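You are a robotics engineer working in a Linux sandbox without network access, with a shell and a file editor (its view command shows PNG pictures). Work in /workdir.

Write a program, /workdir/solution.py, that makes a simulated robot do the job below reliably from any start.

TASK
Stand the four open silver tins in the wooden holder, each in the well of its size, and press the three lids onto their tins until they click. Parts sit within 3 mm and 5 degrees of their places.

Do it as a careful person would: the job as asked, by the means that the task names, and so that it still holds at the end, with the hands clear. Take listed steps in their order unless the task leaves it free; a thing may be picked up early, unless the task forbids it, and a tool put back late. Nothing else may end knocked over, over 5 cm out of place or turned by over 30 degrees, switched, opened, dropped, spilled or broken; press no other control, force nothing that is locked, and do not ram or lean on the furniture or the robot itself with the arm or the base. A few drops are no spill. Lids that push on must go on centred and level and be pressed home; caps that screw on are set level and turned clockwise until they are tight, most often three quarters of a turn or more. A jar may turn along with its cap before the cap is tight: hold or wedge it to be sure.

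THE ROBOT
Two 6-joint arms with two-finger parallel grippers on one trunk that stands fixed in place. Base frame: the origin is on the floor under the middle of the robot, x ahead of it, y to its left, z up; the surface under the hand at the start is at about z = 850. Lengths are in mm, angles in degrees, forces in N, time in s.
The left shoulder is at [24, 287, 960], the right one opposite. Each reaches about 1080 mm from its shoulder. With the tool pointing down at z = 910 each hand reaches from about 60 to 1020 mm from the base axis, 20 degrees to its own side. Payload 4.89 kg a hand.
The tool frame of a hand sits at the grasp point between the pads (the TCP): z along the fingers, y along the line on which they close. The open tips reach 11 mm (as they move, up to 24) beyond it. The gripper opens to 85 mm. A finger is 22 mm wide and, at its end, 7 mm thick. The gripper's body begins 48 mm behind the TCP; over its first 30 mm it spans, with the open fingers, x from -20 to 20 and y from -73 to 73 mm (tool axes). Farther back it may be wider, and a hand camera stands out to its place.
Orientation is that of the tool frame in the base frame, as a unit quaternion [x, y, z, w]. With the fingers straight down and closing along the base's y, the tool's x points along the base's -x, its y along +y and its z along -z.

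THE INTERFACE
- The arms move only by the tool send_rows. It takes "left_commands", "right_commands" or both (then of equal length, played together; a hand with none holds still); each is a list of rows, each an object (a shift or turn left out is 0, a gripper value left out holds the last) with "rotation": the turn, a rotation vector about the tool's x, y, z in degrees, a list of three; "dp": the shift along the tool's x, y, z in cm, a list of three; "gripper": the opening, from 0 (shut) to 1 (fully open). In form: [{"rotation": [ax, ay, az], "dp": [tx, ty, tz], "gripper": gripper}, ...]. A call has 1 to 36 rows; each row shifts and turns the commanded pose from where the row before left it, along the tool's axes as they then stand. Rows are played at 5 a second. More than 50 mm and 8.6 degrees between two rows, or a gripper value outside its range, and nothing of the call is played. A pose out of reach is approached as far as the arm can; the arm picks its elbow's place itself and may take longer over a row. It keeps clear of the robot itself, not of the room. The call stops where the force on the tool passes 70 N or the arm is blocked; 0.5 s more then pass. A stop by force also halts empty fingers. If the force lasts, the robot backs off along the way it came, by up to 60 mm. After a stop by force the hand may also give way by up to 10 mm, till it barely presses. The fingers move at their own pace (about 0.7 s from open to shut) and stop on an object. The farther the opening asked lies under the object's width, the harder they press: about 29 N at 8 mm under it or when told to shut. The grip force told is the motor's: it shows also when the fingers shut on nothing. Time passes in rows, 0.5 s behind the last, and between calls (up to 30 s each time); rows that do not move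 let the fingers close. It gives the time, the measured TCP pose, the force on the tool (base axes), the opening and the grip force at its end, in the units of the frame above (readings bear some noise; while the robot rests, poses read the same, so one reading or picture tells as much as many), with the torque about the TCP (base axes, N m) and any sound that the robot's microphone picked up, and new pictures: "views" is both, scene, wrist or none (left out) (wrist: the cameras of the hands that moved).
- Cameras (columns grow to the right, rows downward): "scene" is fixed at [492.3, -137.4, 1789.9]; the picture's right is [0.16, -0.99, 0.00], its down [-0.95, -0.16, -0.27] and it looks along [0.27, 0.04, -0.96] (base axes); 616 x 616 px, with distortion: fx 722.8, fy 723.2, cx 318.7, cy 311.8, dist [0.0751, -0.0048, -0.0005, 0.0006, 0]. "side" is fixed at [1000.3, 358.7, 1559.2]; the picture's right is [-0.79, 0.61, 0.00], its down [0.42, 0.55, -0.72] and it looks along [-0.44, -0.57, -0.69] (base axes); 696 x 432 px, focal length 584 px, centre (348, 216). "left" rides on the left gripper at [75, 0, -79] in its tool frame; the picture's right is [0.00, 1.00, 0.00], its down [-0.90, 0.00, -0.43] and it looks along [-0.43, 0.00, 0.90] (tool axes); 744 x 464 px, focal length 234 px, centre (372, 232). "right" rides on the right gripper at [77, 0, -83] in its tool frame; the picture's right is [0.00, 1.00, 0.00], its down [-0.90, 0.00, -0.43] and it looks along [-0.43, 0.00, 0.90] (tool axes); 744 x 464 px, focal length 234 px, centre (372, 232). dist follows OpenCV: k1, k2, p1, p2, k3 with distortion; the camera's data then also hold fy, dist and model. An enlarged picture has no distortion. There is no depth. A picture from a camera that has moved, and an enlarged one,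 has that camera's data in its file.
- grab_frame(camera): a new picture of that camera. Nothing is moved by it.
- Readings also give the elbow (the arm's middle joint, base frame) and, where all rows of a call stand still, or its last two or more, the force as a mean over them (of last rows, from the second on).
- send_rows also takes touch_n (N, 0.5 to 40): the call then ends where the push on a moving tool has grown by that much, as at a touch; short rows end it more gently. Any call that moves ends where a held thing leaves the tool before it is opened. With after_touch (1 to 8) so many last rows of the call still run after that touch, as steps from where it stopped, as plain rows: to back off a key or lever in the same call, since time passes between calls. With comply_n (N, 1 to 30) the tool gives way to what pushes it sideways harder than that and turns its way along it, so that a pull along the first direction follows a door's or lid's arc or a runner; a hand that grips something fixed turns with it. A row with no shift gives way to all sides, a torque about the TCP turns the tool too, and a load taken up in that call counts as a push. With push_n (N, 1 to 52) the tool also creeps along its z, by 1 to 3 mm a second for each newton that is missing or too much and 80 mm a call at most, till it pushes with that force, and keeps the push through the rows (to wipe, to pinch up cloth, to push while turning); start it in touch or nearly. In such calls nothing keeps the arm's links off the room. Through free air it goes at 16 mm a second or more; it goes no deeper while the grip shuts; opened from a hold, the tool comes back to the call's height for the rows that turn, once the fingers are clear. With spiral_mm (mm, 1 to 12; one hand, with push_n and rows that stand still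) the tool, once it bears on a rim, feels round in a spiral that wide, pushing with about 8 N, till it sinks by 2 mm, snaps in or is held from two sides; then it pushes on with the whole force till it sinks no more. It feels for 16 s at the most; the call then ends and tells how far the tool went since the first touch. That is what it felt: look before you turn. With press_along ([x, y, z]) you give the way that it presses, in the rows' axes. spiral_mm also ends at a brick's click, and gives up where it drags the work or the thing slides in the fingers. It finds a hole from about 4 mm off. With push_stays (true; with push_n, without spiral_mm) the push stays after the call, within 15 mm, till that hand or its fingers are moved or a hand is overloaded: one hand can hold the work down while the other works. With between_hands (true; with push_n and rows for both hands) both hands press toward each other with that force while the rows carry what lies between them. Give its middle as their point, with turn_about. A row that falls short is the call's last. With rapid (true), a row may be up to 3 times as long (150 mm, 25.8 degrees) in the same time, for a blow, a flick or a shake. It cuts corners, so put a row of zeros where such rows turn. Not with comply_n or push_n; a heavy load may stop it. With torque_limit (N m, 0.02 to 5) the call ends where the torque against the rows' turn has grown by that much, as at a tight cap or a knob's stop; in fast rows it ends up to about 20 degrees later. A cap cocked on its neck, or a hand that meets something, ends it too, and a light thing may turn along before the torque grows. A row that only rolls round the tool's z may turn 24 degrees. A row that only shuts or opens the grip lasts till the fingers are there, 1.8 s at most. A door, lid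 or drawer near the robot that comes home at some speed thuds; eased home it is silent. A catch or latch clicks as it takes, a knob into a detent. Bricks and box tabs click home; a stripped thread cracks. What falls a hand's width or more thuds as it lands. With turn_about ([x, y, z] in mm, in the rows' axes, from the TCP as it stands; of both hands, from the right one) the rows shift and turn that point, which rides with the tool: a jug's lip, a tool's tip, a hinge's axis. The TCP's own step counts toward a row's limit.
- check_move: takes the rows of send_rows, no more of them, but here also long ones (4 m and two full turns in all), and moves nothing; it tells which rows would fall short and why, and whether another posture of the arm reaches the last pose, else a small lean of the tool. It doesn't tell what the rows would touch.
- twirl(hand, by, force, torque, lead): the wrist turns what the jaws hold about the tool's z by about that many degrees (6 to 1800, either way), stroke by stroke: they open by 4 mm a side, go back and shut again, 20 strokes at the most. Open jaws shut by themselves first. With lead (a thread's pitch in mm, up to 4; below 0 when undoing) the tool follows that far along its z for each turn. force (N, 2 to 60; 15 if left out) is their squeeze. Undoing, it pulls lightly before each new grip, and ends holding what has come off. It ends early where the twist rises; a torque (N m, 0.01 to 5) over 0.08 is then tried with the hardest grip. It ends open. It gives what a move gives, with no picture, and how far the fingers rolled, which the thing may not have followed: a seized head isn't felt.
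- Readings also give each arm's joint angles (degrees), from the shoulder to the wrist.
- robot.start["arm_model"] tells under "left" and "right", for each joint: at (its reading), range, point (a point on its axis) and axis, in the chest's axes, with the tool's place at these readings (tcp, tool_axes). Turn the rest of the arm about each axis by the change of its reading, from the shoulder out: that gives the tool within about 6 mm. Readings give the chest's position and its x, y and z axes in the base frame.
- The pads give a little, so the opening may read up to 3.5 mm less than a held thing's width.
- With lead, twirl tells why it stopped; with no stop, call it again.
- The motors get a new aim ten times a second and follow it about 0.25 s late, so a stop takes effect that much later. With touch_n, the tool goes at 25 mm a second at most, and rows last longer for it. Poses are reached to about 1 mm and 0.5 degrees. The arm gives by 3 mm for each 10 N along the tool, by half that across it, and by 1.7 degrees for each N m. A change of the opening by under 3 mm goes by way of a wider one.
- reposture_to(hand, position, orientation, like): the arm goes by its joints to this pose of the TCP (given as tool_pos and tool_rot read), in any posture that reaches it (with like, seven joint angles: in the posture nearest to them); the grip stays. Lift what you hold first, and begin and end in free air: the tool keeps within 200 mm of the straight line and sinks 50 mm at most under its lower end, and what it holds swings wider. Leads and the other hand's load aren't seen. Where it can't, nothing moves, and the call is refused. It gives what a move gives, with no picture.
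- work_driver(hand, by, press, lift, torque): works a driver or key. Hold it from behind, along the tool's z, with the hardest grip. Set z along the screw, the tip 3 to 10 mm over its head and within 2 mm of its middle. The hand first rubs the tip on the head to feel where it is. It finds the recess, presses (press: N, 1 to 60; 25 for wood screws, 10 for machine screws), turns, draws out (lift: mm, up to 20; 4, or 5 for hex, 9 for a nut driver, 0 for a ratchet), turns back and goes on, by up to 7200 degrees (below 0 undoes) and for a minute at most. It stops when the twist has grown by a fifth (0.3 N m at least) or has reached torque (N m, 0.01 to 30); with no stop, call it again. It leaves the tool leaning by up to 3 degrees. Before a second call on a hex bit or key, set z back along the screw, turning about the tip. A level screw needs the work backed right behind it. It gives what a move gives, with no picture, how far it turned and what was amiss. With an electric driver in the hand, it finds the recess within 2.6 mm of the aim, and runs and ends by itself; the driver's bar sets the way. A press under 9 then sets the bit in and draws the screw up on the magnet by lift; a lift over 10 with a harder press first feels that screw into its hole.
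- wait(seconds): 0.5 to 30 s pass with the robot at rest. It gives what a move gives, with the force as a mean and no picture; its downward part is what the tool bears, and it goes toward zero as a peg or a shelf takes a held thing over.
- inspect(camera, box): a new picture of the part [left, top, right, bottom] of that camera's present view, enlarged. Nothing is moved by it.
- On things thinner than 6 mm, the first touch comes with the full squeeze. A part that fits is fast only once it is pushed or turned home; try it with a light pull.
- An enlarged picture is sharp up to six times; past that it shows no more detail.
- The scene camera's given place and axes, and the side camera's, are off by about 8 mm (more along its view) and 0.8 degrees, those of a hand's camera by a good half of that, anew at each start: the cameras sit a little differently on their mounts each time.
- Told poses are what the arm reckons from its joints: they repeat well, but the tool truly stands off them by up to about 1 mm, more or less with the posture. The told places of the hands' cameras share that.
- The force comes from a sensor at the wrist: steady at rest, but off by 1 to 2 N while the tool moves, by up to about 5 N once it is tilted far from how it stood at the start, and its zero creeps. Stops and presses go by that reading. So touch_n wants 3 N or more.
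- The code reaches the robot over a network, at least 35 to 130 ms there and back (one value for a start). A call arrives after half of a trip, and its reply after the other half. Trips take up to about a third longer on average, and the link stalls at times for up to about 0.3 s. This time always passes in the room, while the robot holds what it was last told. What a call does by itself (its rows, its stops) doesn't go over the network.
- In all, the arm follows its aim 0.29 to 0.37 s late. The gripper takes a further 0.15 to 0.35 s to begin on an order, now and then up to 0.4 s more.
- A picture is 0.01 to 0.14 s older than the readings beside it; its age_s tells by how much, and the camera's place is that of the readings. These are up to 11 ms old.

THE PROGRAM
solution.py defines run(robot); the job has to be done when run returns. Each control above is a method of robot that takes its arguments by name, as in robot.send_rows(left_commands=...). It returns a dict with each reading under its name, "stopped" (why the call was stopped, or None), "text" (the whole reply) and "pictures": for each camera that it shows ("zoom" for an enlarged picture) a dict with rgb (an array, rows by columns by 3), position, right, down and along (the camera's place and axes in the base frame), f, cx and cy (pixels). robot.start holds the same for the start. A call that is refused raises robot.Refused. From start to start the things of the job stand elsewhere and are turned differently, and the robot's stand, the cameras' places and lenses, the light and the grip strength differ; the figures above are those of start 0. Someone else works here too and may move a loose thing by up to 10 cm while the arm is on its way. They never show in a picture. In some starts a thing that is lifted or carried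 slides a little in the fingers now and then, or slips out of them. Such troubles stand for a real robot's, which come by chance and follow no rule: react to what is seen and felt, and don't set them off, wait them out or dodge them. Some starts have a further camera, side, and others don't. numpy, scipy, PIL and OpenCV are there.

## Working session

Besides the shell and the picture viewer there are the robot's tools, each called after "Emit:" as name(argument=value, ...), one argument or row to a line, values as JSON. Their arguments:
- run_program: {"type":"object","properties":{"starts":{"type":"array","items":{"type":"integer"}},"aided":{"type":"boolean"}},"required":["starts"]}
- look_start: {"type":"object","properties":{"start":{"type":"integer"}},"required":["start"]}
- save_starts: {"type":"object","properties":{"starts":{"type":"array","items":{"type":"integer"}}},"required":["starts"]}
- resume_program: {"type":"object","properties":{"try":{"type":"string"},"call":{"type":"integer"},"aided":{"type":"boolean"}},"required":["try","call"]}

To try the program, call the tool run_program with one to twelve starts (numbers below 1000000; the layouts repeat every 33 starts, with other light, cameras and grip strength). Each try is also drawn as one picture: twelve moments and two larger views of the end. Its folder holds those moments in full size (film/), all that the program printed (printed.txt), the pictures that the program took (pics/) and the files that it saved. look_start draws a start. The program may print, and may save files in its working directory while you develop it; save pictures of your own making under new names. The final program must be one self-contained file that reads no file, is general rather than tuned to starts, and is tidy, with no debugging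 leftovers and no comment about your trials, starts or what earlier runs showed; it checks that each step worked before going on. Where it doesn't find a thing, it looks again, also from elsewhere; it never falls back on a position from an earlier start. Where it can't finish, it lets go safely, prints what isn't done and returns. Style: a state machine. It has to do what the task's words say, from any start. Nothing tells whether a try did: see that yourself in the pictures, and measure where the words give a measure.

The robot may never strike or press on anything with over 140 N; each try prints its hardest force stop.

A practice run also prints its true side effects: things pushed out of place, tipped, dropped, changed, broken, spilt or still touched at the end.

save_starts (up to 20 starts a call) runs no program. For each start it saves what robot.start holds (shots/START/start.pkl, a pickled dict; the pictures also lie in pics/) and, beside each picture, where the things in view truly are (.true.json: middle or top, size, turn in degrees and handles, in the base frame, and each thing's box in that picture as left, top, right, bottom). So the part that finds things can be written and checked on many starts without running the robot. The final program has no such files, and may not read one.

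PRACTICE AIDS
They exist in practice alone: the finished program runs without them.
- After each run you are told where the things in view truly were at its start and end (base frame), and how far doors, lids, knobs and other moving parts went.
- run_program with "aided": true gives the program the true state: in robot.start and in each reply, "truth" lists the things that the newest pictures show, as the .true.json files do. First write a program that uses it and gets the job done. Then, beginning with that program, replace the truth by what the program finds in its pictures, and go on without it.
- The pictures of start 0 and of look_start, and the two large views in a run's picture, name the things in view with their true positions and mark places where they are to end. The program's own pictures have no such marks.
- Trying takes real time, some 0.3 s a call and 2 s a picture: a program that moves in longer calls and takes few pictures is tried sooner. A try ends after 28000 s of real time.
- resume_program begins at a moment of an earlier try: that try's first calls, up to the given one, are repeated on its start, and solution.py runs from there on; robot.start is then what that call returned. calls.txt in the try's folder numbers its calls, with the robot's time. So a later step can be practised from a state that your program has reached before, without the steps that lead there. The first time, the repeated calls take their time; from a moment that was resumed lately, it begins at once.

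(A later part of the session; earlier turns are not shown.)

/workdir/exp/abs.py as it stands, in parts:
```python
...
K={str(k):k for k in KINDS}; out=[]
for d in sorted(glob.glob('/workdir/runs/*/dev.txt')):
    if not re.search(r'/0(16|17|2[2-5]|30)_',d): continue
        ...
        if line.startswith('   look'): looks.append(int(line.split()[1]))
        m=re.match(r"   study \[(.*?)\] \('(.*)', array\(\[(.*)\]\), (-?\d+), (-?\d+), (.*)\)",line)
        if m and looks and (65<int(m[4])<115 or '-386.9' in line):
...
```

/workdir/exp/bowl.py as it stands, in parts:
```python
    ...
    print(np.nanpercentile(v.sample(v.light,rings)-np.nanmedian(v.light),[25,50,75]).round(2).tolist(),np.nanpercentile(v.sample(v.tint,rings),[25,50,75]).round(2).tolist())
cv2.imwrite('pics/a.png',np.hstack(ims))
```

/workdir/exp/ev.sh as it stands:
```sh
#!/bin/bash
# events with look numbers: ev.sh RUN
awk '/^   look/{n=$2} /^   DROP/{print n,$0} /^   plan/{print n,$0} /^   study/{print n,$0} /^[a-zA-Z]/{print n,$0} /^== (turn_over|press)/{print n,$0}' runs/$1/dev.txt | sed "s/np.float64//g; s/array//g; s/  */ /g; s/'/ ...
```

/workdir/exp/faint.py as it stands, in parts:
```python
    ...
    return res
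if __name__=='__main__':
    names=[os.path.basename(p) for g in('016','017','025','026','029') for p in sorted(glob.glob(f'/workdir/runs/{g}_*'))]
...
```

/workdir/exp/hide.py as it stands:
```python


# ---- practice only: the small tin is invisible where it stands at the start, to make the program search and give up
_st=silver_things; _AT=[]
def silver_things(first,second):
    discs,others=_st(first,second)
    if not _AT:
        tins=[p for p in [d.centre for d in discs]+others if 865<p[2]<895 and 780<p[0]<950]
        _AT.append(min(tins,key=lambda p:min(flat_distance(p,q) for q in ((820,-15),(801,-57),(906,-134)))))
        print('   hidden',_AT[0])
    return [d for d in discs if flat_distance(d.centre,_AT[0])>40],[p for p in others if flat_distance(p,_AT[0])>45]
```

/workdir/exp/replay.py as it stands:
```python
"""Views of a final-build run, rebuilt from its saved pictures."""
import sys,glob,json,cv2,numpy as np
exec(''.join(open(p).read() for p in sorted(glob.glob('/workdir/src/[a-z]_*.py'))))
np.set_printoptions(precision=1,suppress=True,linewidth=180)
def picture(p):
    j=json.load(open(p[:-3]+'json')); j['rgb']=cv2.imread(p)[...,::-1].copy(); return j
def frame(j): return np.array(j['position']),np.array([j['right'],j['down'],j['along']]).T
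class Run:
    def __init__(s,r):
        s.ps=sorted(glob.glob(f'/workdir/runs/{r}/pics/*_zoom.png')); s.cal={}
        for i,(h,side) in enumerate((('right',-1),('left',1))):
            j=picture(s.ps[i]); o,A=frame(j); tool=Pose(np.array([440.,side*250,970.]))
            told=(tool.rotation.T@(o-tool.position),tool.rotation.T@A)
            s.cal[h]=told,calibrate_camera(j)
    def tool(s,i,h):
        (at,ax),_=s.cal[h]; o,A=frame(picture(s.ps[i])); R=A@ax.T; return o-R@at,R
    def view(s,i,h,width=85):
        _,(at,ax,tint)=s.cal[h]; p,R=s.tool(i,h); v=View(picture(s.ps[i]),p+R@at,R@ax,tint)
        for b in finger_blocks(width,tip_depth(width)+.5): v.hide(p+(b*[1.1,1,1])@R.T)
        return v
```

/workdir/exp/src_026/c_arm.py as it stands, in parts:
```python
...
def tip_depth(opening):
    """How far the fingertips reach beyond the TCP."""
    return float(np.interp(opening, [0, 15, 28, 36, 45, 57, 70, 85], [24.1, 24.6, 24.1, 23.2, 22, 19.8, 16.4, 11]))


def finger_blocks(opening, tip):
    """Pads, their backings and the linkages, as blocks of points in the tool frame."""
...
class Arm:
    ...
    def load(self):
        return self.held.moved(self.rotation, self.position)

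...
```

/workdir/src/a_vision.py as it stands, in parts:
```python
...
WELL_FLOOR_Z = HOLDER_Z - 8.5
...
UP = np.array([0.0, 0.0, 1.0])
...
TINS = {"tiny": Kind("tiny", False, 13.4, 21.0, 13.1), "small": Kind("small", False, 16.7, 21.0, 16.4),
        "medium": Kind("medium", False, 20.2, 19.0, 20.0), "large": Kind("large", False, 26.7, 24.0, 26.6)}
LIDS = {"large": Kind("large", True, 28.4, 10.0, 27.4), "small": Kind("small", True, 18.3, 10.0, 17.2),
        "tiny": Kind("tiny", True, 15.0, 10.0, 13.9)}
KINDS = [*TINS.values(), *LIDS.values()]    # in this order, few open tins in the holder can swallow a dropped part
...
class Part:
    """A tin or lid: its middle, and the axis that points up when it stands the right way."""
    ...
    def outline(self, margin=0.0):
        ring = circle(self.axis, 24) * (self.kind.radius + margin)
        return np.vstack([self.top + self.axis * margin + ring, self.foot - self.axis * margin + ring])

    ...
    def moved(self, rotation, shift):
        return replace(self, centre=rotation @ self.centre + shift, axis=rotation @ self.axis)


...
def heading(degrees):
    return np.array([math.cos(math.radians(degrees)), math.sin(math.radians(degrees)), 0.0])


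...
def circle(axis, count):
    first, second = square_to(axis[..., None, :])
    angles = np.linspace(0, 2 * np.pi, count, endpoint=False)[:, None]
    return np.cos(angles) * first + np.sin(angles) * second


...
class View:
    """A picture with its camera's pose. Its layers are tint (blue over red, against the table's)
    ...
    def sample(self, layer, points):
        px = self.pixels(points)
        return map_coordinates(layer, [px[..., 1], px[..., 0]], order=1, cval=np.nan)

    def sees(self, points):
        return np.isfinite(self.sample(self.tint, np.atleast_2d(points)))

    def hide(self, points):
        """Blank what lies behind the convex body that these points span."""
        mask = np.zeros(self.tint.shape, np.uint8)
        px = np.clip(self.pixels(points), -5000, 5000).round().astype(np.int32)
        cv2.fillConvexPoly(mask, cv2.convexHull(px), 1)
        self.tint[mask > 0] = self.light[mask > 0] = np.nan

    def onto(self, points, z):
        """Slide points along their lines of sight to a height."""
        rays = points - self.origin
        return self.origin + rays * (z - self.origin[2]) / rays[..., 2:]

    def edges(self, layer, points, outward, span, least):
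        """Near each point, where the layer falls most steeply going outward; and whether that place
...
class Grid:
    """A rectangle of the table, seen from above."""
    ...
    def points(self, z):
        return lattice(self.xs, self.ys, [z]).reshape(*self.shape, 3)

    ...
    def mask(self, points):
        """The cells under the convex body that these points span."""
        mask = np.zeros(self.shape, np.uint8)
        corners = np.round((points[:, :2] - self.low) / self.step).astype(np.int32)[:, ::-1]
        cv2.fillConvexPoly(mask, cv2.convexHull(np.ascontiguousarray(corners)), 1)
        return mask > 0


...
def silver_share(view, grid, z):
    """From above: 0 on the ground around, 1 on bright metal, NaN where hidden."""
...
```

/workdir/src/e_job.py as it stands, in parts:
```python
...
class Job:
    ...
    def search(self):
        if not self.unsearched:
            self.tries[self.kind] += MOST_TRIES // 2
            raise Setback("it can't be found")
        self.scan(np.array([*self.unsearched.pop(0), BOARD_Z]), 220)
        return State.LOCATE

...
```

Emit:
run_program(
  starts=[150,135,142],
)

```text
start 150: the program ran to its end; ended at 593 s after 295 calls; force stops 0; side effects: none; picture: runs/031_start150/film.png
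truly, at the start (base frame, mm): tiny silver tin middle [653.0, -48.0, 873.0], turned -87.0 degrees; small silver tin middle [820.0, -15.0, 873.0], turned -90.0 degrees; silver disc tin middle [765.0, -38.0, 871.0], turned -166.0 degrees; large silver tin middle [785.0, -115.0, 874.0], turned -90.0 degrees; tiny silver lid middle [632.0, 96.0, 855.0], turned -90.0 degrees; small silver lid middle [645.0, 151.0, 855.0], turned -89.0 degrees; large silver lid middle [646.0, 244.0, 855.0], turned -103.0 degrees; glass bowl middle [699.0, -234.0, 890.0], turned -90.0 degrees; pick-up magnet middle [640.0, 320.0, 872.0], turned -90.0 degrees; small binder clip lever middle [702.0, -244.0, 879.0], turned to -0.0 degrees (shut 0.0, open 160.0); small binder clip jaw middle [698.0, -239.0, 874.0], turned to -0.0 degrees (shut 0.0, open 38.0); small binder clip lever middle [702.0, -244.0, 876.0], turned to -0.0 degrees (shut 0.0, open 160.0); small binder clip middle [698.0, -239.0, 872.0], turned -109.0 degrees; small binder clip jaw middle [719.0, -248.0, 879.0], turned to -0.0 degrees (shut 0.0, open 38.0); small binder clip middle [719.0, -248.0, 877.0], turned 77.0 degrees; kitchen scale tare button middle [664.0, 395.0, 869.0], slid to -0.0 (shut 0.0, open 2.0)
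truly, at the end (base frame, mm): tiny silver tin middle [740.0, 230.0, 874.0], turned -57.0 degrees; small silver tin middle [820.0, -15.0, 873.0], turned -90.0 degrees; silver disc tin middle [810.0, 230.0, 873.0], turned -146.0 degrees; large silver tin middle [812.0, 158.0, 876.0], turned -102.0 degrees; tiny silver lid middle [740.0, 230.0, 881.0], turned -20.0 degrees; small silver lid middle [645.0, 151.0, 855.0], turned -89.0 degrees; large silver lid middle [812.0, 158.0, 884.0], turned -73.0 degrees; pick-up magnet middle [640.0, 320.0, 872.0], turned -90.0 degrees; kitchen scale tare button middle [664.0, 395.0, 869.0], slid to -0.0 (shut 0.0, open 2.0); foam screen wiper middle [680.0, -570.0, 865.0]; cell tester test button middle [690.0, 594.0, 876.0], slid to -0.0 (shut 0.0, open 5.0); cell tester spring contact middle [636.0, 655.0, 869.0], slid to -0.0 (shut 0.0, open 1.0); cell tester middle [669.0, 625.0, 862.0], turned -90.0 degrees; usb stick middle [650.0, -650.0, 854.0], turned -65.0 degrees; glass bowl middle [699.0, -234.0, 890.0], turned -90.0 degrees; small binder clip lever middle [702.0, -244.0, 879.0], turned to -0.0 degrees (shut 0.0, open 160.0)
truly, parts that move: small binder clip lever turns from 0 (shut) to 160 (open) degrees: -0 at the start, -0 to -0 on the way, -0 at the end; small binder clip jaw turns from 0 (shut) to 38 (open) degrees: -0 at the start, -0 to -0 on the way, -0 at the end; small binder clip lever turns from 0 (shut) to 160 (open) degrees: -0 at the start, -0 to -0 on the way, -0 at the end; small binder clip jaw turns from 0 (shut) to 38 (open) degrees: -0 at the start, -0 to -0 on the way, -0 at the end; kitchen scale tare button slides from 0 (shut) to 2 (open) mm: -0 at the start, -0 to -0 on the way, -0 at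 the end; cell tester test button slides from 0 (shut) to 5 (open) mm: -0 at the start, -0 to -0 on the way, -0 at the end; cell tester spring contact slides from 0 (shut) to 1 (open) mm: -0 at the start, -0 to -0 on the way, -0 at the end; small binder clip lever turns from 0 (shut) to 160 (open) degrees: -0 at the start, -0 to -0 on the way, -0 at the end
search (small tin): it can't be found
search (small tin): it can't be found
Not in place: small tin, small lid. t 593.0

start 135: the program ran to its end; ended at 1128 s after 520 calls; force stops 0; side effects: none; picture: runs/031_start135/film.png
truly, at the start (base frame, mm): tiny silver tin middle [666.0, -46.0, 873.0], turned -152.0 degrees; small silver tin middle [801.0, -57.0, 873.0], turned -94.0 degrees; silver disc tin middle [731.0, -35.0, 871.0], turned -109.0 degrees; large silver tin middle [771.0, -165.0, 874.0], turned 119.0 degrees; tiny silver lid middle [640.0, 45.0, 855.0], turned -90.0 degrees; small silver lid middle [627.0, 101.0, 855.0], turned -46.0 degrees; large silver lid middle [632.0, 204.0, 855.0], turned -97.0 degrees; glass bowl middle [666.0, -267.0, 890.0], turned -94.0 degrees; small binder clip lever middle [669.0, -277.0, 879.0], turned to -0.0 degrees (shut 0.0, open 160.0); small binder clip jaw middle [665.0, -272.0, 874.0], turned to -0.0 degrees (shut 0.0, open 38.0); small binder clip lever middle [669.0, -277.0, 876.0], turned to -0.0 degrees (shut 0.0, open 160.0); small binder clip middle [665.0, -272.0, 872.0], turned -113.0 degrees; small binder clip jaw middle [685.0, -282.0, 879.0], turned to -0.0 degrees (shut 0.0, open 38.0); small binder clip middle [685.0, -282.0, 877.0], turned 73.0 degrees; pick-up magnet middle [640.0, 270.0, 872.0], turned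 -90.0 degrees; kitchen scale tare button middle [664.0, 345.0, 869.0], slid to -0.0 (shut 0.0, open 2.0)
truly, at the end (base frame, mm): tiny silver tin middle [740.0, 182.0, 874.0], turned -132.0 degrees; small silver tin middle [801.0, -57.0, 873.0], turned -94.0 degrees; silver disc tin middle [810.0, 182.0, 873.0], turned -89.0 degrees; large silver tin middle [812.0, 109.0, 876.0], turned 149.0 degrees; tiny silver lid middle [740.0, 182.0, 881.0], turned -40.0 degrees; small silver lid middle [627.0, 101.0, 855.0], turned -46.0 degrees; large silver lid middle [812.0, 109.0, 884.0], turned 24.0 degrees; kitchen scale tare button middle [664.0, 345.0, 869.0], slid to -0.0 (shut 0.0, open 2.0); pick-up magnet middle [640.0, 270.0, 872.0], turned -90.0 degrees; glass bowl middle [666.0, -267.0, 890.0], turned -94.0 degrees; small binder clip lever middle [669.0, -277.0, 879.0], turned to -0.0 degrees (shut 0.0, open 160.0); small binder clip lever middle [669.0, -277.0, 876.0], turned to -0.0 degrees (shut 0.0, open 160.0); small binder clip jaw middle [665.0, -272.0, 874.0], turned to -0.0 degrees (shut 0.0, open 38.0); small binder clip middle [665.0, -272.0, 872.0], turned -113.0 degrees; cell tester test button middle [690.0, 544.0, 876.0], slid to -0.0 (shut 0.0, open 5.0); small binder clip jaw middle [685.0, -282.0, 879.0], turned to -0.0 degrees (shut 0.0, open 38.0)
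truly, parts that move: small binder clip lever turns from 0 (shut) to 160 (open) degrees: -0 at the start, -0 to -0 on the way, -0 at the end; small binder clip jaw turns from 0 (shut) to 38 (open) degrees: -0 at the start, -0 to -0 on the way, -0 at the end; small binder clip lever turns from 0 (shut) to 160 (open) degrees: -0 at the start, -0 to -0 on the way, -0 at the end; small binder clip jaw turns from 0 (shut) to 38 (open) degrees: -0 at the start, -0 to -0 on the way, -0 at the end; kitchen scale tare button slides from 0 (shut) to 2 (open) mm: -0 at the start, -0 to -0 on the way, -0 at the end; small binder clip jaw turns from 0 (shut) to 38 (open) degrees: -0 at the start, -0 to -0 on the way, -0 at the end; cell tester test button slides from 0 (shut) to 5 (open) mm: -0 at the start, -0 to -0 on the way, -0 at the end; bend of the ribbon cable turns from -80 (shut) to 80 (open) degrees: 0 at the start, -1.7 to 0 on the way, -0.2 at the end
search (small tin): it can't be found
pick (small tin): the fingers met something on the way down
pick (small tin): the fingers met something on the way down
search (small tin): it can't be found
cap (large lid): the large tin isn't where it was expected
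cap (large lid): the large tin isn't where it was expected
Not in place: small tin, small lid. t 1127.9

start 142: the program ran to its end; ended at 583 s after 303 calls; force stops 0; side effects: none; picture: runs/031_start142/film.png
truly, at the start (base frame, mm): tiny silver tin middle [781.0, -280.0, 873.0], turned -176.0 degrees; small silver tin middle [906.0, -134.0, 873.0], turned -137.0 degrees; silver disc tin middle [818.0, -158.0, 871.0], turned -113.0 degrees; large silver tin middle [917.0, -250.0, 874.0], turned -91.0 degrees; tiny silver lid middle [740.0, -55.0, 855.0], turned -90.0 degrees; small silver lid middle [730.0, 5.0, 855.0], turned -82.0 degrees; large silver lid middle [736.0, 106.0, 855.0], turned -77.0 degrees; pick-up magnet middle [740.0, 170.0, 872.0], turned -90.0 degrees; kitchen scale tare button middle [764.0, 245.0, 869.0], slid to -0.0 (shut 0.0, open 2.0); glass bowl middle [799.0, -384.0, 890.0], turned -90.0 degrees
truly, at the end (base frame, mm): tiny silver tin middle [841.0, 81.0, 874.0], turned -96.0 degrees; small silver tin middle [906.0, -134.0, 873.0], turned -137.0 degrees; silver disc tin middle [913.0, 80.0, 873.0], turned -93.0 degrees; large silver tin middle [911.0, 8.0, 876.0], turned -71.0 degrees; tiny silver lid middle [841.0, 81.0, 881.0], turned -60.0 degrees; small silver lid middle [730.0, 5.0, 855.0], turned -82.0 degrees; large silver lid middle [911.0, 8.0, 884.0], turned -137.0 degrees; cell tester middle [769.0, 475.0, 862.0], turned -90.0 degrees; cell tester test button middle [790.0, 444.0, 876.0], slid to -0.0 (shut 0.0, open 5.0); aa battery middle [737.0, 600.0, 857.0], turned -82.0 degrees; glass bowl middle [799.0, -384.0, 890.0], turned -90.0 degrees; small binder clip jaw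 middle [798.0, -389.0, 874.0], turned to -0.0 degrees (shut 0.0, open 38.0); small binder clip lever middle [802.0, -394.0, 879.0], turned to -0.0 degrees (shut 0.0, open 160.0); small binder clip middle [798.0, -388.0, 872.0], turned -109.0 degrees; small binder clip lever middle [802.0, -393.0, 876.0], turned to -0.0 degrees (shut 0.0, open 160.0)
truly, parts that move: kitchen scale tare button slides from 0 (shut) to 2 (open) mm: -0 at the start, -0 to -0 on the way, -0 at the end; small binder clip jaw turns from 0 (shut) to 38 (open) degrees: -0 at the start, -0 to -0 on the way, -0 at the end; small binder clip lever turns from 0 (shut) to 160 (open) degrees: -0 at the start, -0 to -0 on the way, -0 at the end; small binder clip lever turns from 0 (shut) to 160 (open) degrees: -0 at the start, -0 to -0 on the way, -0 at the end; small binder clip jaw turns from 0 (shut) to 38 (open) degrees: -0 at the start, -0 to -0 on the way, -0 at the end; small binder clip jaw turns from 0 (shut) to 38 (open) degrees: -0 at the start, -0 to -0 on the way, -0 at the end; cell tester test button slides from 0 (shut) to 5 (open) mm: -0 at the start, -0 to -0 on the way, -0 at the end; small binder clip lever turns from 0 (shut) to 160 (open) degrees: -0 at the start, -0 to -0 on the way, -0 at the end
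search (small tin): it can't be found
pick (small tin): no hand can get at it
pick (small tin): no hand can get at it
pick (small tin): no hand can get at it
pick (small tin): no hand can get at it
Not in place: small tin, small lid. t 583.3
```

```bash
cd /workdir
for s in 150 135 142; do echo == $s; exp/ev.sh 031_start$s 130 | grep -E "study|pick|cap "; done; grep -B3 "^cap (large" runs/031_start135/dev.txt | cut -c1-150
```

```text
== 150
57 study [ 711.6 -243.4 866.4] None
68 study [805.4 228.7 897. ] None
77 study [ 827.1 -312.5 865.6] None
90 study [889.9 370.9 866.7] None
== 135
41 study [891.2 324.6 867.3] None
62 study [ 963.6 -403.8 886.2] None
67 study [891.4 324.9 866.9] None
72 study [ 996.3 -447.3 866.3] None
81 study [ 680.7 -278.9 868.5] None
86 study [ 928.4 -384.4 902.8] None
93 study [804.7 178.5 891.6] None
104 study [660.5 333.4 867.8] (small tin, [660.5, 334.8, 867.2], 55, 173, 0.25)
104 pick (small tin): the fingers met something on the way down
111 study [659.8 332.4 867.4] (small tin, [661.3, 334.8, 867. ], 55, -175, 0.26)
111 pick (small tin): the fingers met something on the way down
122 study [ 682.5 -277.7 870.8] None
127 study [ 925.3 -383.7 905.2] None
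132 study [ 969.5 -410.3 891.3] None
139 study [804.7 181.8 895. ] None
156 study [891.3 321.9 868.9] None
164 cap (large lid): the large tin isnt where it was expected
176 cap (large lid): the large tin isnt where it was expected
== 142
55 study [ 812.9 -390.4 871.7] (small tin, [ 814.4, -390. , 868. ], 41, -4, 0.11)
55 pick (small tin): no hand can get at it
62 study [ 811.9 -390.9 870.6] (small tin, [ 813.7, -389.3, 870. ], 42, 1, 0.14)
62 pick (small tin): no hand can get at it
69 study [759.8 304.4 862.3] None
74 study [793.2 494.7 867.4] None
83 study [ 815.1 -394.3 867.4] (small tin, [ 813.3, -389.7, 869. ], 42, 0, 0.05)
83 pick (small tin): no hand can get at it
94 study [ 813.4 -393.6 868.9] (small tin, [ 814.1, -389.4, 868.2], 41, 4, 0.11)
94 pick (small tin): no hand can get at it
   grip zero 0.81 [(0.0, 0.81, [0.0, 0.0]), (-6.0, 0.58, [-3.5, 4.5]), (6.0, 0.57, [-5.5, 2.5])]
   look 164 left [810.3 109.1 944.6]
   disc None
cap (large lid): the large tin isn't where it was expected
--
   grip zero 0.85 [(0.0, 0.85, [0.0, 0.0]), (-6.0, 0.56, [-4.0, 5.5]), (6.0, 0.63, [-5.5, 2.5])]
   look 176 left [811.  110.2 946. ]
   disc None
cap (large lid): the large tin isn't where it was expected
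```

```bash
cd /workdir && cat > exp/f2.py <<'E'
from replay import *
import pickle
def lv(l):
    v=View(dict(rgb=cv2.imdecode(l['jpg'],1),f=l['f'],cx=l['cx'],cy=l['cy']),l['origin'],l['axes'],l['tint'])
    for blk in finger_blocks(l['width'],tip_depth(l['width'])+.5): v.hide(l['position']+(blk*[1.1,1,1])@l['rotation'].T)
    return v
if __name__=='__main__':
    ims=[]
    for r,ii,pl in (('031_start135',(102,103,104),[660.5,333.4,867.8]),('031_start142',(53,54,55),[812.9,-390.4,871.7])):
        L=pickle.load(open(f'/workdir/runs/{r}/log.pkl','rb')); vs=[lv(L[i]) for i in ii]
        for f in (fit_leaning,fit_tipped):
            p=f(vs,TINS['small'],np.array(pl),[]); print(r,f.__name__,p.centre,round(p.tilt),round(p.misfit,2))
        ims.append(cv2.imdecode(L[ii[1]]['jpg'],1)[82:382,192:552,::-1])
        if '135' in r:
            for i in (164,176):
                l=L[i]; v=lv(l); held=Part(LIDS['large'],*l['held']).moved(l['rotation'],l['position']); v.hide(held.outline(1.))
                c=np.array([*l['target'][:2],887.5]); o=circle(UP,72)
                for span in (5,2): _,seen,good=v.edges(v.tint,c+26.6*o,o,span,.012); print(' cap',i,span,seen.sum(),good.sum())
            im=cv2.imdecode(l['jpg'],1)[...,::-1].copy(); im[np.isnan(v.tint)]//=2; cap=cv2.resize(im[32:432,132:612],(360,300))
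    cv2.imwrite('pics/a.png',np.hstack(ims+[cap]))
E
python3 -W ignore exp/f2.py
```

```text
031_start135 fit_leaning [660.4 335.  866.9] 43 0.72
031_start135 fit_tipped [660.8 334.1 867.2] 56 0.25
 cap 164 5 22 22
 cap 164 2 28 28
 cap 176 5 23 23
 cap 176 2 28 28
031_start142 fit_leaning [ 804.6 -380.1  875.4] 81 0.63
031_start142 fit_tipped [ 813.7 -389.2  869.9] 41 0.1
```

View /workdir/pics/a.png

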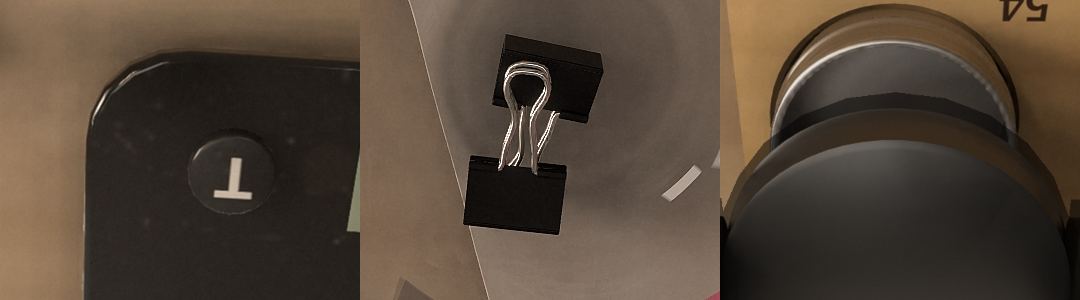

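```bash
cd /workdir
cat > exp/f3.py <<'E'
from f2 import *
import re
K={str(k):k for k in KINDS}; out=[]; caps={}
def black(vs,p,pl):
    grid=Grid(pl[:2]-90,pl[:2]+90,1.); num=np.zeros(3); den=0
    for v in vs:
        m=grid.mask(v.onto(p.outline(),pl[2])); s=np.nan_to_num(np.clip(silver_share(v,grid,pl[2]),0,1))[m]
        l=(v.sample(v.light,grid.points(pl[2]))-np.nanmedian(v.light))[m]
        num+=[s[l<t].sum() for t in(-.9,-1.1,-1.3)]; den+=s.sum()
    pts=[v.sample(v.light,grid.points(pl[2])[grid.mask(v.onto(p.outline(),pl[2]))]) for v in vs]
    return (num/den).round(2).tolist(), round(float(np.nanmedian(np.concatenate(pts))-np.mean([np.nanmedian(v.light) for v in vs])),2), round(float(np.exp(np.nanmedian(np.concatenate(pts))))), round(float(np.exp(np.nanmedian(vs[0].light))))
for d in sorted(glob.glob('/workdir/runs/*/dev.txt')):
    if not re.search(r'/0(16|17|2[2-5]|3[01])_',d): continue
    L=pickle.load(open(d[:-7]+'log.pkl','rb')); looks=[]; name=d.split('/')[-2].replace('start','')
    for l in L:
        if l['state']=='cap' and l['extent']!=K[l['kind']].radius+25 and name[:3] in('017','025','031'):
            v=lv(l); v.hide(Part(K[l['kind']],*l['held']).moved(l['rotation'],l['position']).outline(1.))
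            tin=TINS[K[l['kind']].size]; c=np.array([*l['target'][:2],WELL_FLOOR_Z+tin.height])
            caps.setdefault(l['kind'],[]).append((round(float(v.sees(c+circle(UP,72)*tin.radius).mean()),2),round(math.degrees(math.acos(-l['rotation'][2,2].clip(-1,1))))))
    for line in open(d):
        if line.startswith('=='): looks=[]
        if line.startswith('   look'): looks.append(int(line.split()[1]))
        m=re.match(r"   study \[(.*?)\] \('(.*)', array\(\[(.*)\]\), (-?\d+), (-?\d+), (.*)\)",line)
        if m and looks:
            t,b=int(m[4]),int(m[5]); p=Part(K[m[2]],np.array(eval(m[3])),heading(b)*math.sin(math.radians(t))+UP*math.cos(math.radians(t)))
            out.append((*black([lv(L[i]) for i in looks],p,np.array(m[1].split(),float)),name,t))
out.sort(key=lambda o:-o[0][1]); print(len(out)); [print(o) for o in out[:11]]; print([o for o in out if o[4]=='031_135'])
for k,v in caps.items(): print(k,sorted(set(v))[::3])
E
OMP_NUM_THREADS=1 python3 -W ignore exp/f3.py
```

```text
82
([0.41, 0.39, 0.28], -0.36, 82, 125, '031_142', 42)
([0.4, 0.39, 0.29], -0.37, 80, 120, '031_142', 41)
([0.39, 0.38, 0.28], -0.44, 99, 153, '030_154', 41)
([0.4, 0.38, 0.28], -0.37, 76, 116, '031_142', 41)
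([0.39, 0.38, 0.27], -0.37, 81, 122, '031_142', 42)
([0.45, 0.26, 0.06], -0.85, 71, 179, '030_154', 11)
([0.2, 0.18, 0.1], -0.3, 105, 149, '023_16', 97)
([0.19, 0.18, 0.11], -0.3, 105, 146, '023_16', 97)
([0.3, 0.18, 0.02], -0.53, 84, 148, '030_146', 5)
([0.35, 0.15, 0.01], -0.85, 44, 104, '031_135', 55)
([0.36, 0.15, 0.01], -0.91, 41, 108, '031_135', 55)
[([0.35, 0.15, 0.01], -0.85, 44, 104, '031_135', 55), ([0.36, 0.15, 0.01], -0.91, 41, 108, '031_135', 55)]
large lid [(0.43, 0), (0.47, 0), (0.49, 5), (0.51, 10), (0.54, 10), (0.57, 12), (0.58, 18)]
small lid [(0.58, 0), (0.61, 4), (0.64, 4), (0.68, 6)]
tiny lid [(0.64, 0), (0.68, 0), (0.71, 2)]
```

```bash
cd /workdir && ls && ls exp src runs | head -150 && cat build.sh && wc -l src/*.py && diff -r src exp/src_026
```

```text
build.sh
exp
mont.py
pics
runs
shots
solution.py
src
start0
exp:
abs.py
ba.pkl
ba.py
base.py
bench.py
black.py
blind.py
bowl.py
contrast.py
dl.py
drop_all.py
e1.py
e2.py
e3.py
e_floor.py
e_thorough.py
ed.py
ends.py
ev.sh
f2.py
f3.py
faint.py
final_026.py
fing.pkl
fing.py
flip_all.py
hide.py
holder_mean.npy
lib.py
m.py
mouth.py
mouth_data.py
only_tiny_lid.py
p_short.py
reach.py
recall.pkl
recall.py
replay.py
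s1.py
sh.sh
shake.py
share.py
src_026
studies.py
t10.py
t11.py
t12.py
t13.py
t14.py
t15.py
t154.py
t154b.py
t16.py
t17.py
t18.py
t19.py
t2.py
t20.py
t21.py
t22.py
t23.py
t24.py
t25.py
t26.py
t3.py
t30.py
t31.py
t32.py
t33.py
t34.py
t35.py
t36.py
t37.py
t38.py
t4.py
t40.py
t41.py
t42.py
t43.py
t44.py
t45.py
t46.py
t5.py
t6.py
t8.py
t9.py
t_vis.py
tint.py
upright.py
util.py

runs:
003_start9
004_start9
005_start29
006_start0
006_start14
006_start15
006_start17
006_start22
006_start9
007_start29
008_start0
008_start17
008_start9
009_start0
009_start17
009_start9
010_start1
010_start10
010_start11
010_start14
010_start15
010_start2
010_start3
010_start4
010_start5
010_start6
010_start7
010_start8
013_start12
013_start16
013_start18
013_start19
013_start20
013_start21
013_start23
013_start24
013_start42
013_start46
013_start50
013_start8
014_start12
015_start12
016_start0
016_start12
016_start17
016_start25
016_start26
016_start27
016_start28
016_start30
016_start31
016_start32
016_start42
016_start9
017_start100
017_start101
017_start102
#!/bin/bash
cd /workdir
cat src/[a-z]_*.py > solution.py
[ "$1" = dev ] && cat src/dev.py >> solution.py
[ -n "$2" ] && cat "$2" >> solution.py
python3 -c "import ast;ast.parse(open('solution.py').read())" && wc -l solution.py
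  409 src/a_vision.py
  246 src/b_things.py
  264 src/c_arm.py
  243 src/d_plan.py
  103 src/dev.py
  386 src/e_job.py
 1651 total
diff -r src/a_vision.py exp/src_026/a_vision.py
368,371c368,370
< def is_silver(views, disc, contrast=0.04):
<     """Whether a disc is bluer than the table and, by this contrast, than what lies around it, but not blue or black."""
<     ring = circle(disc.axis, 48)
<     inner, outer = (np.nanmedian([view.sample(view.tint, disc.centre + ring * radius) for view in views])
---
> def is_silver(views, disc):
>     """Whether a disc is bluer than the table and than what lies around it, and isn't black."""
>     inner, outer = (np.nanmedian([view.sample(view.tint, disc.centre + circle(UP, 48) * radius) for view in views])
373c372
<     rings = disc.centre + ring[:, None] * (disc.radius - np.arange(1, 8, 2))[None, :, None]
---
>     rings = disc.centre + circle(UP, 48)[:, None] * (disc.radius - np.arange(1, 8, 2))[None, :, None]
375c374
<     return max(0.3 * SILVER, outer + contrast) < inner < 2 * SILVER and light > -1.0
---
>     return max(0.3 * SILVER, outer + 0.04) < inner < 2 * SILVER and light > -1.0
diff -r src/b_things.py exp/src_026/b_things.py
70,71c70
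<     misfit = 2 * (0.95 - face.coverage) + (not is_silver(views, face, contrast=-math.inf))
<     return Part(kind, face.centre - face.axis * kind.height / 2, face.axis * way_up, misfit)
---
>     return Part(kind, face.centre - face.axis * kind.height / 2, face.axis * way_up, 2 * (0.95 - face.coverage))
127c126
<     part, explicable, hidden = Part(kind, centres[scores.argmax()], axes[scores.argmax()]), 0.0, []
---
>     part, explicable, hidden = Part(kind, centres[scores.argmax()], axes[scores.argmax()]), 1.0, []
132d130
<     explicable = max(explicable, 0.5 * kind.radius * kind.height * len(views))      # a faint patch is no part
diff -r src/d_plan.py exp/src_026/d_plan.py
109c109
<     def leads(self, kind, last_seen, radius):
---
>     def leads(self, kind, last_seen):
111c111
<         within a radius of the place where it was last seen, show its face in any other way."""
---
>         near the place where it was last seen, lean or lie on another part."""
119c119
<             if sighting.views and taken_for <= self.done and flat_distance(sighting.place, last_seen) < radius:
---
>             if sighting.views and taken_for <= self.done and flat_distance(sighting.place, last_seen) < 170:
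diff -r src/e_job.py exp/src_026/e_job.py
108,110c108,112
<         near = [lead for lead in self.leads() if flat_distance(lead, place) < 25][:1]
<         self.visited += near
<         return State.STUDY if near or self.is_hard_to_find else State.LOCATE
---
>         near = next((lead for lead in self.leads() if flat_distance(lead, place) < 25), None)
>         if near is None:
>             return State.LOCATE
>         self.visited.append(near)
>         return State.STUDY
286,290d287
<     @property
<     def is_hard_to_find(self):
<         """Once a whole search has failed, every hint of the part is worth a close look."""
<         return self.tries[self.kind] > MOST_TRIES // 2
< 
292c289
<         return self.scene.leads(self.kind, self.last_seen[self.kind], math.inf if self.is_hard_to_find else 170)
---
>         return self.scene.leads(self.kind, self.last_seen[self.kind])
```

```bash
cd /workdir && cat src/b_things.py
```

```text
def resting_heights(kind, place, holder):
    """The heights at which the underside of a level part can rest at a place."""
    if not holder or np.abs((place - holder.centre) @ turn(UP, holder.yaw))[:2].max() > HOLDER_HALF:
        return [TABLE_Z, BOARD_Z]
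    heights = [HOLDER_Z]
    for size, tin in TINS.items():
        miss = flat_distance(place, holder.well(size))
        if size == kind.size and miss < HOME_RANGE:
            return [holder.home(kind).foot[2]]
        if miss < tin.radius - kind.radius + 6:
            heights.append(WELL_FLOOR_Z)
        if miss < tin.radius and kind.is_lid:
            heights.append(WELL_FLOOR_Z + tin.height)
    return heights


def level_parts(views, disc, holder):
    """What a level disc could be, each with its misfit: any tin or lid, either way up."""
    doubt = min(6.0, max(0.0, (0.88 - disc.coverage) / 0.07) ** 2)
    for kind, way_up in product(KINDS, (1, -1)):
        tops = np.add(resting_heights(kind, disc.centre, holder), kind.height)
        top = tops[np.abs(tops - disc.centre[2]).argmin()]
        face = np.mean([view.onto(disc.centre, top) for view in views], axis=0)
        part, mouth = Part(kind, face - UP * kind.height / 2, UP * way_up), openness(views, disc, kind)
        part.misfit = (doubt + ((disc.radius - part.face_radius) / 0.6) ** 2 + ((top - disc.centre[2]) / 3.0) ** 2
                       + np.clip(1 - mouth if part.opens_upward else 1 + mouth, 0, 3) ** 2 + 2.0 * (way_up < 0))
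        yield part


def pinpoint(part, view):
    """A level part that is expected within a few mm, as a near view shows it; None if it isn't there."""
    face = part.centre + UP * part.kind.height / 2
    disc = fit_disc([view], face, part.face_radius, (5.0, 2.0, 1.0))
    if not disc or disc.share < 0.5 or abs(disc.radius - part.face_radius) > 1.0:
        return None
    is_other_way_up = openness([view], disc, part.kind) * (1 if part.opens_upward else -1) < -0.8
    return replace(part, centre=part.centre + disc.centre - face, axis=-part.axis if is_other_way_up else part.axis)


def clash(points, others):
    """How deep points lie in the table and in or under other parts, on average."""
    return np.clip([TABLE_Z - points[..., 2], *(other.depth(points) for other in others)], 0, 3).sum(0).mean(-1)


def fit_leaning(views, kind, place, others):
    """Find the pose of a part that leans or lies on something, by the outline of its upper face."""
    def likeness(tops, axes, gap):
        rings, edges = circle(axes, 28), []
        inner, outer = (tops[:, None] + rings * (kind.face_radius + offset) for offset in (-gap, gap))
        for view in views:
            tint = view.sample(view.tint, inner)
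            step = np.abs(view.sample(view.light, inner) - view.sample(view.light, outer))
            step += 2 * np.maximum(0.0, tint - view.sample(view.tint, outer))
            edges.append(np.nan_to_num(np.tanh(step / (0.12 + 0.1 * gap)) * np.clip((tint - 0.05) / 0.12, 0, 1)))
        down = axes[:, None] * np.resize([0.15, 0.5, 0.85, 0.5], (28, 1)) * kind.height
        return np.mean(edges, axis=(0, 2)) - clash(tops[:, None] + rings * 0.9 * kind.radius - down, others) ** 2

    random = np.random.default_rng(1)
    tops = place + random.uniform([-24, -24, -14], [24, 24, 18], (30000, 3))
    axes = unit(UP + random.normal(0, [0.6, 0.6, 0], tops.shape))
    for gap in (3.0, 2.5, 2.0, 1.6, 1.3, 1.0, 0.8, 0.7, 0.7):
        best = np.argsort(-likeness(tops, axes, gap))[:int(40 * gap ** 2)].repeat(10)
        tops = tops[best] + random.normal(0, 0.45 * gap, (len(best), 3))
        axes = unit(axes[best] + random.normal(0, 0.5 * gap / kind.radius, tops.shape))
    scores = likeness(tops, axes, gap)
    face = Disc(tops[scores.argmax()], kind.face_radius, scores.max(), scores.max(), axes[scores.argmax()])
    way_up = 1 if (openness(views, face, kind) > 0) != kind.is_lid else -1
    misfit = 2 * (0.95 - face.coverage) + (not is_silver(views, face, contrast=-math.inf))
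    return Part(kind, face.centre - face.axis * kind.height / 2, face.axis * way_up, misfit)


def surface(kind, centres, axes):
    """For each pose of a part, points on it with their normals, areas, and whether they lie in its opening."""
    ring = circle(UP, 20)
    points = [ring * kind.radius + UP * kind.height * z for z in (-0.375, -0.125, 0.125, 0.375)]
    normals, areas = [ring] * 4, [np.pi * kind.radius * kind.height / 40] * 4
    for end in (1, -1):
        points += [ring * kind.radius * math.sqrt(share) + UP * end * kind.height / 2 for share in (0.17, 0.5, 0.83)]
        normals += [np.tile(UP * end, (20, 1))] * 3
        areas += [np.pi * kind.radius ** 2 / 60] * 3
    points, normals = np.vstack(points), np.vstack(normals)
    frames = np.stack([*square_to(axes), axes], 1)
    opening = normals[:, 2] == (-1 if kind.is_lid else 1)
    return centres[:, None] + points @ frames, normals @ frames, np.repeat(areas, 20), opening


def opening_shade(views, part):
    """Positive if the end that should be open looks dark, negative if it looks bright, 0 if it is out of sight."""
    outward = -part.axis if part.kind.is_lid else part.axis
    ring = circle(outward, 12) * part.kind.radius
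    points = part.centre + outward * part.kind.height / 2 + np.vstack([0.3 * ring, 0.6 * ring])
    darkness = np.array([np.nanmedian(view.light) - np.median(view.sample(view.light, points)) for view in views])
    facing = np.array([max(0.0, unit(view.origin - part.centre) @ outward - 0.15) for view in views])
    return float(np.nansum(facing * (darkness - OPENING_SHADE + 0.3 * outward[2])))


def fit_tipped(views, kind, place, others):
    """Find the pose of a part that has tipped over, by its silver patch. Its walls are mirrors: they look silver
    where they reflect the ceiling and like wood where they reflect the table."""
    grid = Grid(place[:2] - 90, place[:2] + 90, 1.0)
    shares = [silver_share(view, grid, place[2]) for view in views]
    maps = [np.clip(np.minimum(share, (2.6 - share) / 0.6), 0.0, 1.0) for share in shares]
    for (view, silver), other in product(zip(views, maps), others):
        silver[grid.mask(view.onto(other.outline(1.5), place[2]))] = np.nan

    def likeness(centres, axes):
        points, normals, areas, opening = surface(kind, centres, axes)
        total = -10 * np.maximum(0.0, TABLE_Z - 1 - points[..., 2].min(1)) ** 2
        for view, silver in zip(views, maps):
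            sight = unit(points - view.origin)
            facing = np.maximum(0.0, -np.sum(sight * normals, -1))
            skyward = np.clip((sight[..., 2] + 2 * facing * normals[..., 2] + 0.3) / 0.5, 0, 1)
            expected = np.maximum(0.25 + 0.7 * skyward, 0.7 * opening)
            seen = silver[grid.cells(view.onto(points, place[2]))]
            total += np.nansum(areas * facing * expected * (2 * seen - expected), axis=1)
        return total

    random = np.random.default_rng(1)
    centres, axes = place + random.normal(0, 4, (1500, 3)), unit(random.normal(size=(1500, 3)))
    for spread in (1.0, 0.8, 0.6, 0.45, 0.3, 0.2, 0.15, 0.1):
        best = np.argsort(-likeness(centres, axes))[:50].repeat(10)
        centres = centres[best] + random.normal(0, 2.5 * spread, (500, 3))
        axes = unit(axes[best] + random.normal(0, 0.2 * spread, (500, 3))) * random.choice([1, 1, 1, -1], (500, 1))
    scores = likeness(centres, axes)
    part, explicable, hidden = Part(kind, centres[scores.argmax()], axes[scores.argmax()]), 0.0, []
    for view, silver in zip(views, maps):
        around = np.linalg.norm(grid.points(place[2]) - view.onto(part.centre, place[2]), axis=-1) < kind.radius + 20
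        explicable += np.nansum(silver[around & (silver > 0.5)] ** 2) * unit(view.origin - place)[2]
        hidden.append(np.isnan(silver[grid.mask(view.onto(part.outline(), place[2]))]).mean())
    explicable = max(explicable, 0.5 * kind.radius * kind.height * len(views))      # a faint patch is no part
    part.misfit = max(0.0, 1 - scores.max() / explicable) + np.mean(hidden) + 0.5 * clash(part.outline(-3.0), others)
    return max(part, replace(part, axis=-part.axis), key=lambda way: opening_shade(views, way))


def holder_outline(view, holder):
    """Points on the holder's silhouette, with their outward directions. A side in sight ends at the table."""
    along = np.linspace(-0.85, 0.85, 18)[:, None] * HOLDER_HALF
    points, outward = [], []
    for side in range(4):
        normal, tangent = heading(holder.yaw + 90 * side), heading(holder.yaw + 90 * side + 90)
        middle = holder.centre + normal * HOLDER_HALF
        if (view.origin - middle) @ normal > 0:
            middle[2] = TABLE_Z
        points.append(middle + along * tangent)
        outward.append(np.tile(normal, (len(along), 1)))
    return np.vstack(points), np.vstack(outward)


def well_contrast(views, holder):
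    """How well the wells' rims show where this pose of the holder has them."""
    outward, contrast = circle(UP, 48), []
    for size, tin in TINS.items():
        radii = tin.radius + WELL_PLAY + np.linspace(-2.5, 2.5, 6)
        points = holder.well(size) + outward[:, None] * radii[None, :, None]
        contrast += [np.ptp(view.sample(view.light, points), axis=1) for view in views]
    return float(np.nanmean(contrast))


def orange_squares(views):
    """The squares of the holder's size that are more orange than the table, by one measure or another."""
    tints = np.array([view.sample(view.tint, WORK_AREA.points(HOLDER_Z)) for view in views])
    for limit in (-0.13, -0.08, -0.19, -0.03, -0.25):
        mask = cv2.morphologyEx((tints < limit).all(0).astype(np.uint8), cv2.MORPH_CLOSE, disc_kernel(3))
        mask = cv2.morphologyEx(mask, cv2.MORPH_OPEN, disc_kernel(5))
        for contour in cv2.findContours(mask, cv2.RETR_EXTERNAL, cv2.CHAIN_APPROX_NONE)[0]:
            (column, row), sides, angle = cv2.minAreaRect(contour)
            if np.abs(np.array(sides) * WORK_AREA.step - 2 * HOLDER_HALF).max() < 14:
                yield Holder(np.array([*(WORK_AREA.low + np.array([row, column]) * WORK_AREA.step), HOLDER_Z]), -angle)


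def find_holder(views):
    return next(filter(None, (fit_holder(views, square, (8.0, 3.0)) for square in orange_squares(views))), None)


def fit_holder(views, holder, spans):
    """Refine the holder's pose on its silhouette against the table, and turn it by quarters till the wells
    match; None if they don't. What the views leave open stays as given."""
    for span in spans:
        found, outward, in_sight = [], [], 0
        for view in views:
            points, normals = holder_outline(view, holder)
            edge, seen, good = view.edges(-view.tint, points, normals, span, 0.012)
            found.append(edge[good])
            outward.append(normals[good])
            in_sight += seen.sum()
        found, outward = np.vstack(found), np.vstack(outward)

        def misses(change):
            normals = outward @ turn(UP, change[2]).T
            return np.append(np.sum((found - holder.centre - [*change[:2], 0.0]) * normals, axis=1) - HOLDER_HALF,
                             0.3 * change)

        fit = least_squares(misses, np.zeros(3), loss="cauchy", f_scale=0.2 + 0.1 * span)
        holder = Holder(holder.centre + [*fit.x[:2], 0.0], holder.yaw + fit.x[2])
    if np.sum(np.abs(fit.fun[:-3]) < 1.5) < max(16, 0.5 * in_sight):
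        return None
    turns = [replace(holder, yaw=wrap(holder.yaw + 90 * k)) for k in range(4)]
    contrasts = np.array([well_contrast(views, turned) for turned in turns])
    return turns[contrasts.argmax()] if contrasts.max() > max(0.2, 1.3 * np.sort(contrasts)[-2]) else None


def find_bowls(views):
    """The middles of the glass bowls, found by the thin dark line of their rims."""
    points = WORK_AREA.points(BOWL_Z)
    size = int(BOWL_RADIUS / WORK_AREA.step) + 2
    offsets = np.hypot(*np.mgrid[-size:size + 1, -size:size + 1]) * WORK_AREA.step
    ring = (np.abs(offsets - BOWL_RADIUS) < WORK_AREA.step / 2).astype(np.float32)
    lines, seen = [], []
    for view in views:
        light = view.sample(view.light, points)
        dark = cv2.morphologyEx(np.nan_to_num(light).astype(np.float32), cv2.MORPH_BLACKHAT, disc_kernel(5))
        lines.append(cv2.dilate(((dark > 0.25) & np.isfinite(light)).astype(np.float32), disc_kernel(3)))
        seen.append(np.isfinite(light).astype(np.float32))
    hits, in_sight = (cv2.filter2D(np.mean(maps, axis=0), -1, ring / ring.sum()) for maps in (lines, seen))
    share, bowls = hits / np.maximum(in_sight, 0.4), []
    while share.max() > 0.75:
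        bowls.append(points[np.unravel_index(share.argmax(), share.shape)])
        share[np.linalg.norm(points - bowls[-1], axis=-1) < 1.5 * BOWL_RADIUS] = 0
    return bowls


def ground_heights(views, bodies):
    """A height map of what lies about besides these bodies: bare table, flat things such as the board,
    and the red magnet. It is NaN where no view shows it."""
    def wherever_seen(tests, samples):
        return ((tests | np.isnan(samples)).all(0) & ~np.isnan(samples).all(0)).astype(np.uint8)

    knobs = np.array([view.sample(view.tint, WORK_AREA.points(MAGNET_Z - 8)) for view in views])
    red = cv2.morphologyEx(wherever_seen(knobs < -0.6, knobs), cv2.MORPH_OPEN, disc_kernel(5))
    red = cv2.dilate(red, disc_kernel(7))
    views = deepcopy(views)
    for body, view in product(bodies, views):
        view.hide(body.outline(4.0))
    tints = np.array([view.sample(view.tint, WORK_AREA.points(BOARD_Z)) for view in views])
    lights = np.array([view.sample(view.light, WORK_AREA.points(BOARD_Z)) for view in views])
    covered = cv2.medianBlur(wherever_seen((np.abs(tints) > 0.1) | (lights < np.nanmedian(lights) - 0.9), tints), 3)
    return np.select([red > 0, np.isnan(tints + knobs).all(0), covered > 0], [MAGNET_Z, np.nan, BOARD_Z], TABLE_Z)


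def study_part(views, kinds, place, others):
    """Which part lies at a place, and how; None if it is of none of these kinds. In doubt it is of the first."""
    parts = [fit(views, kind, place, others) for fit in (fit_leaning, fit_tipped) for kind in kinds]
    part = min(parts, key=lambda part: part.misfit - 0.06 * (part.kind == kinds[0]))
    return part if part.misfit < ASKEW_MISFIT else None
```

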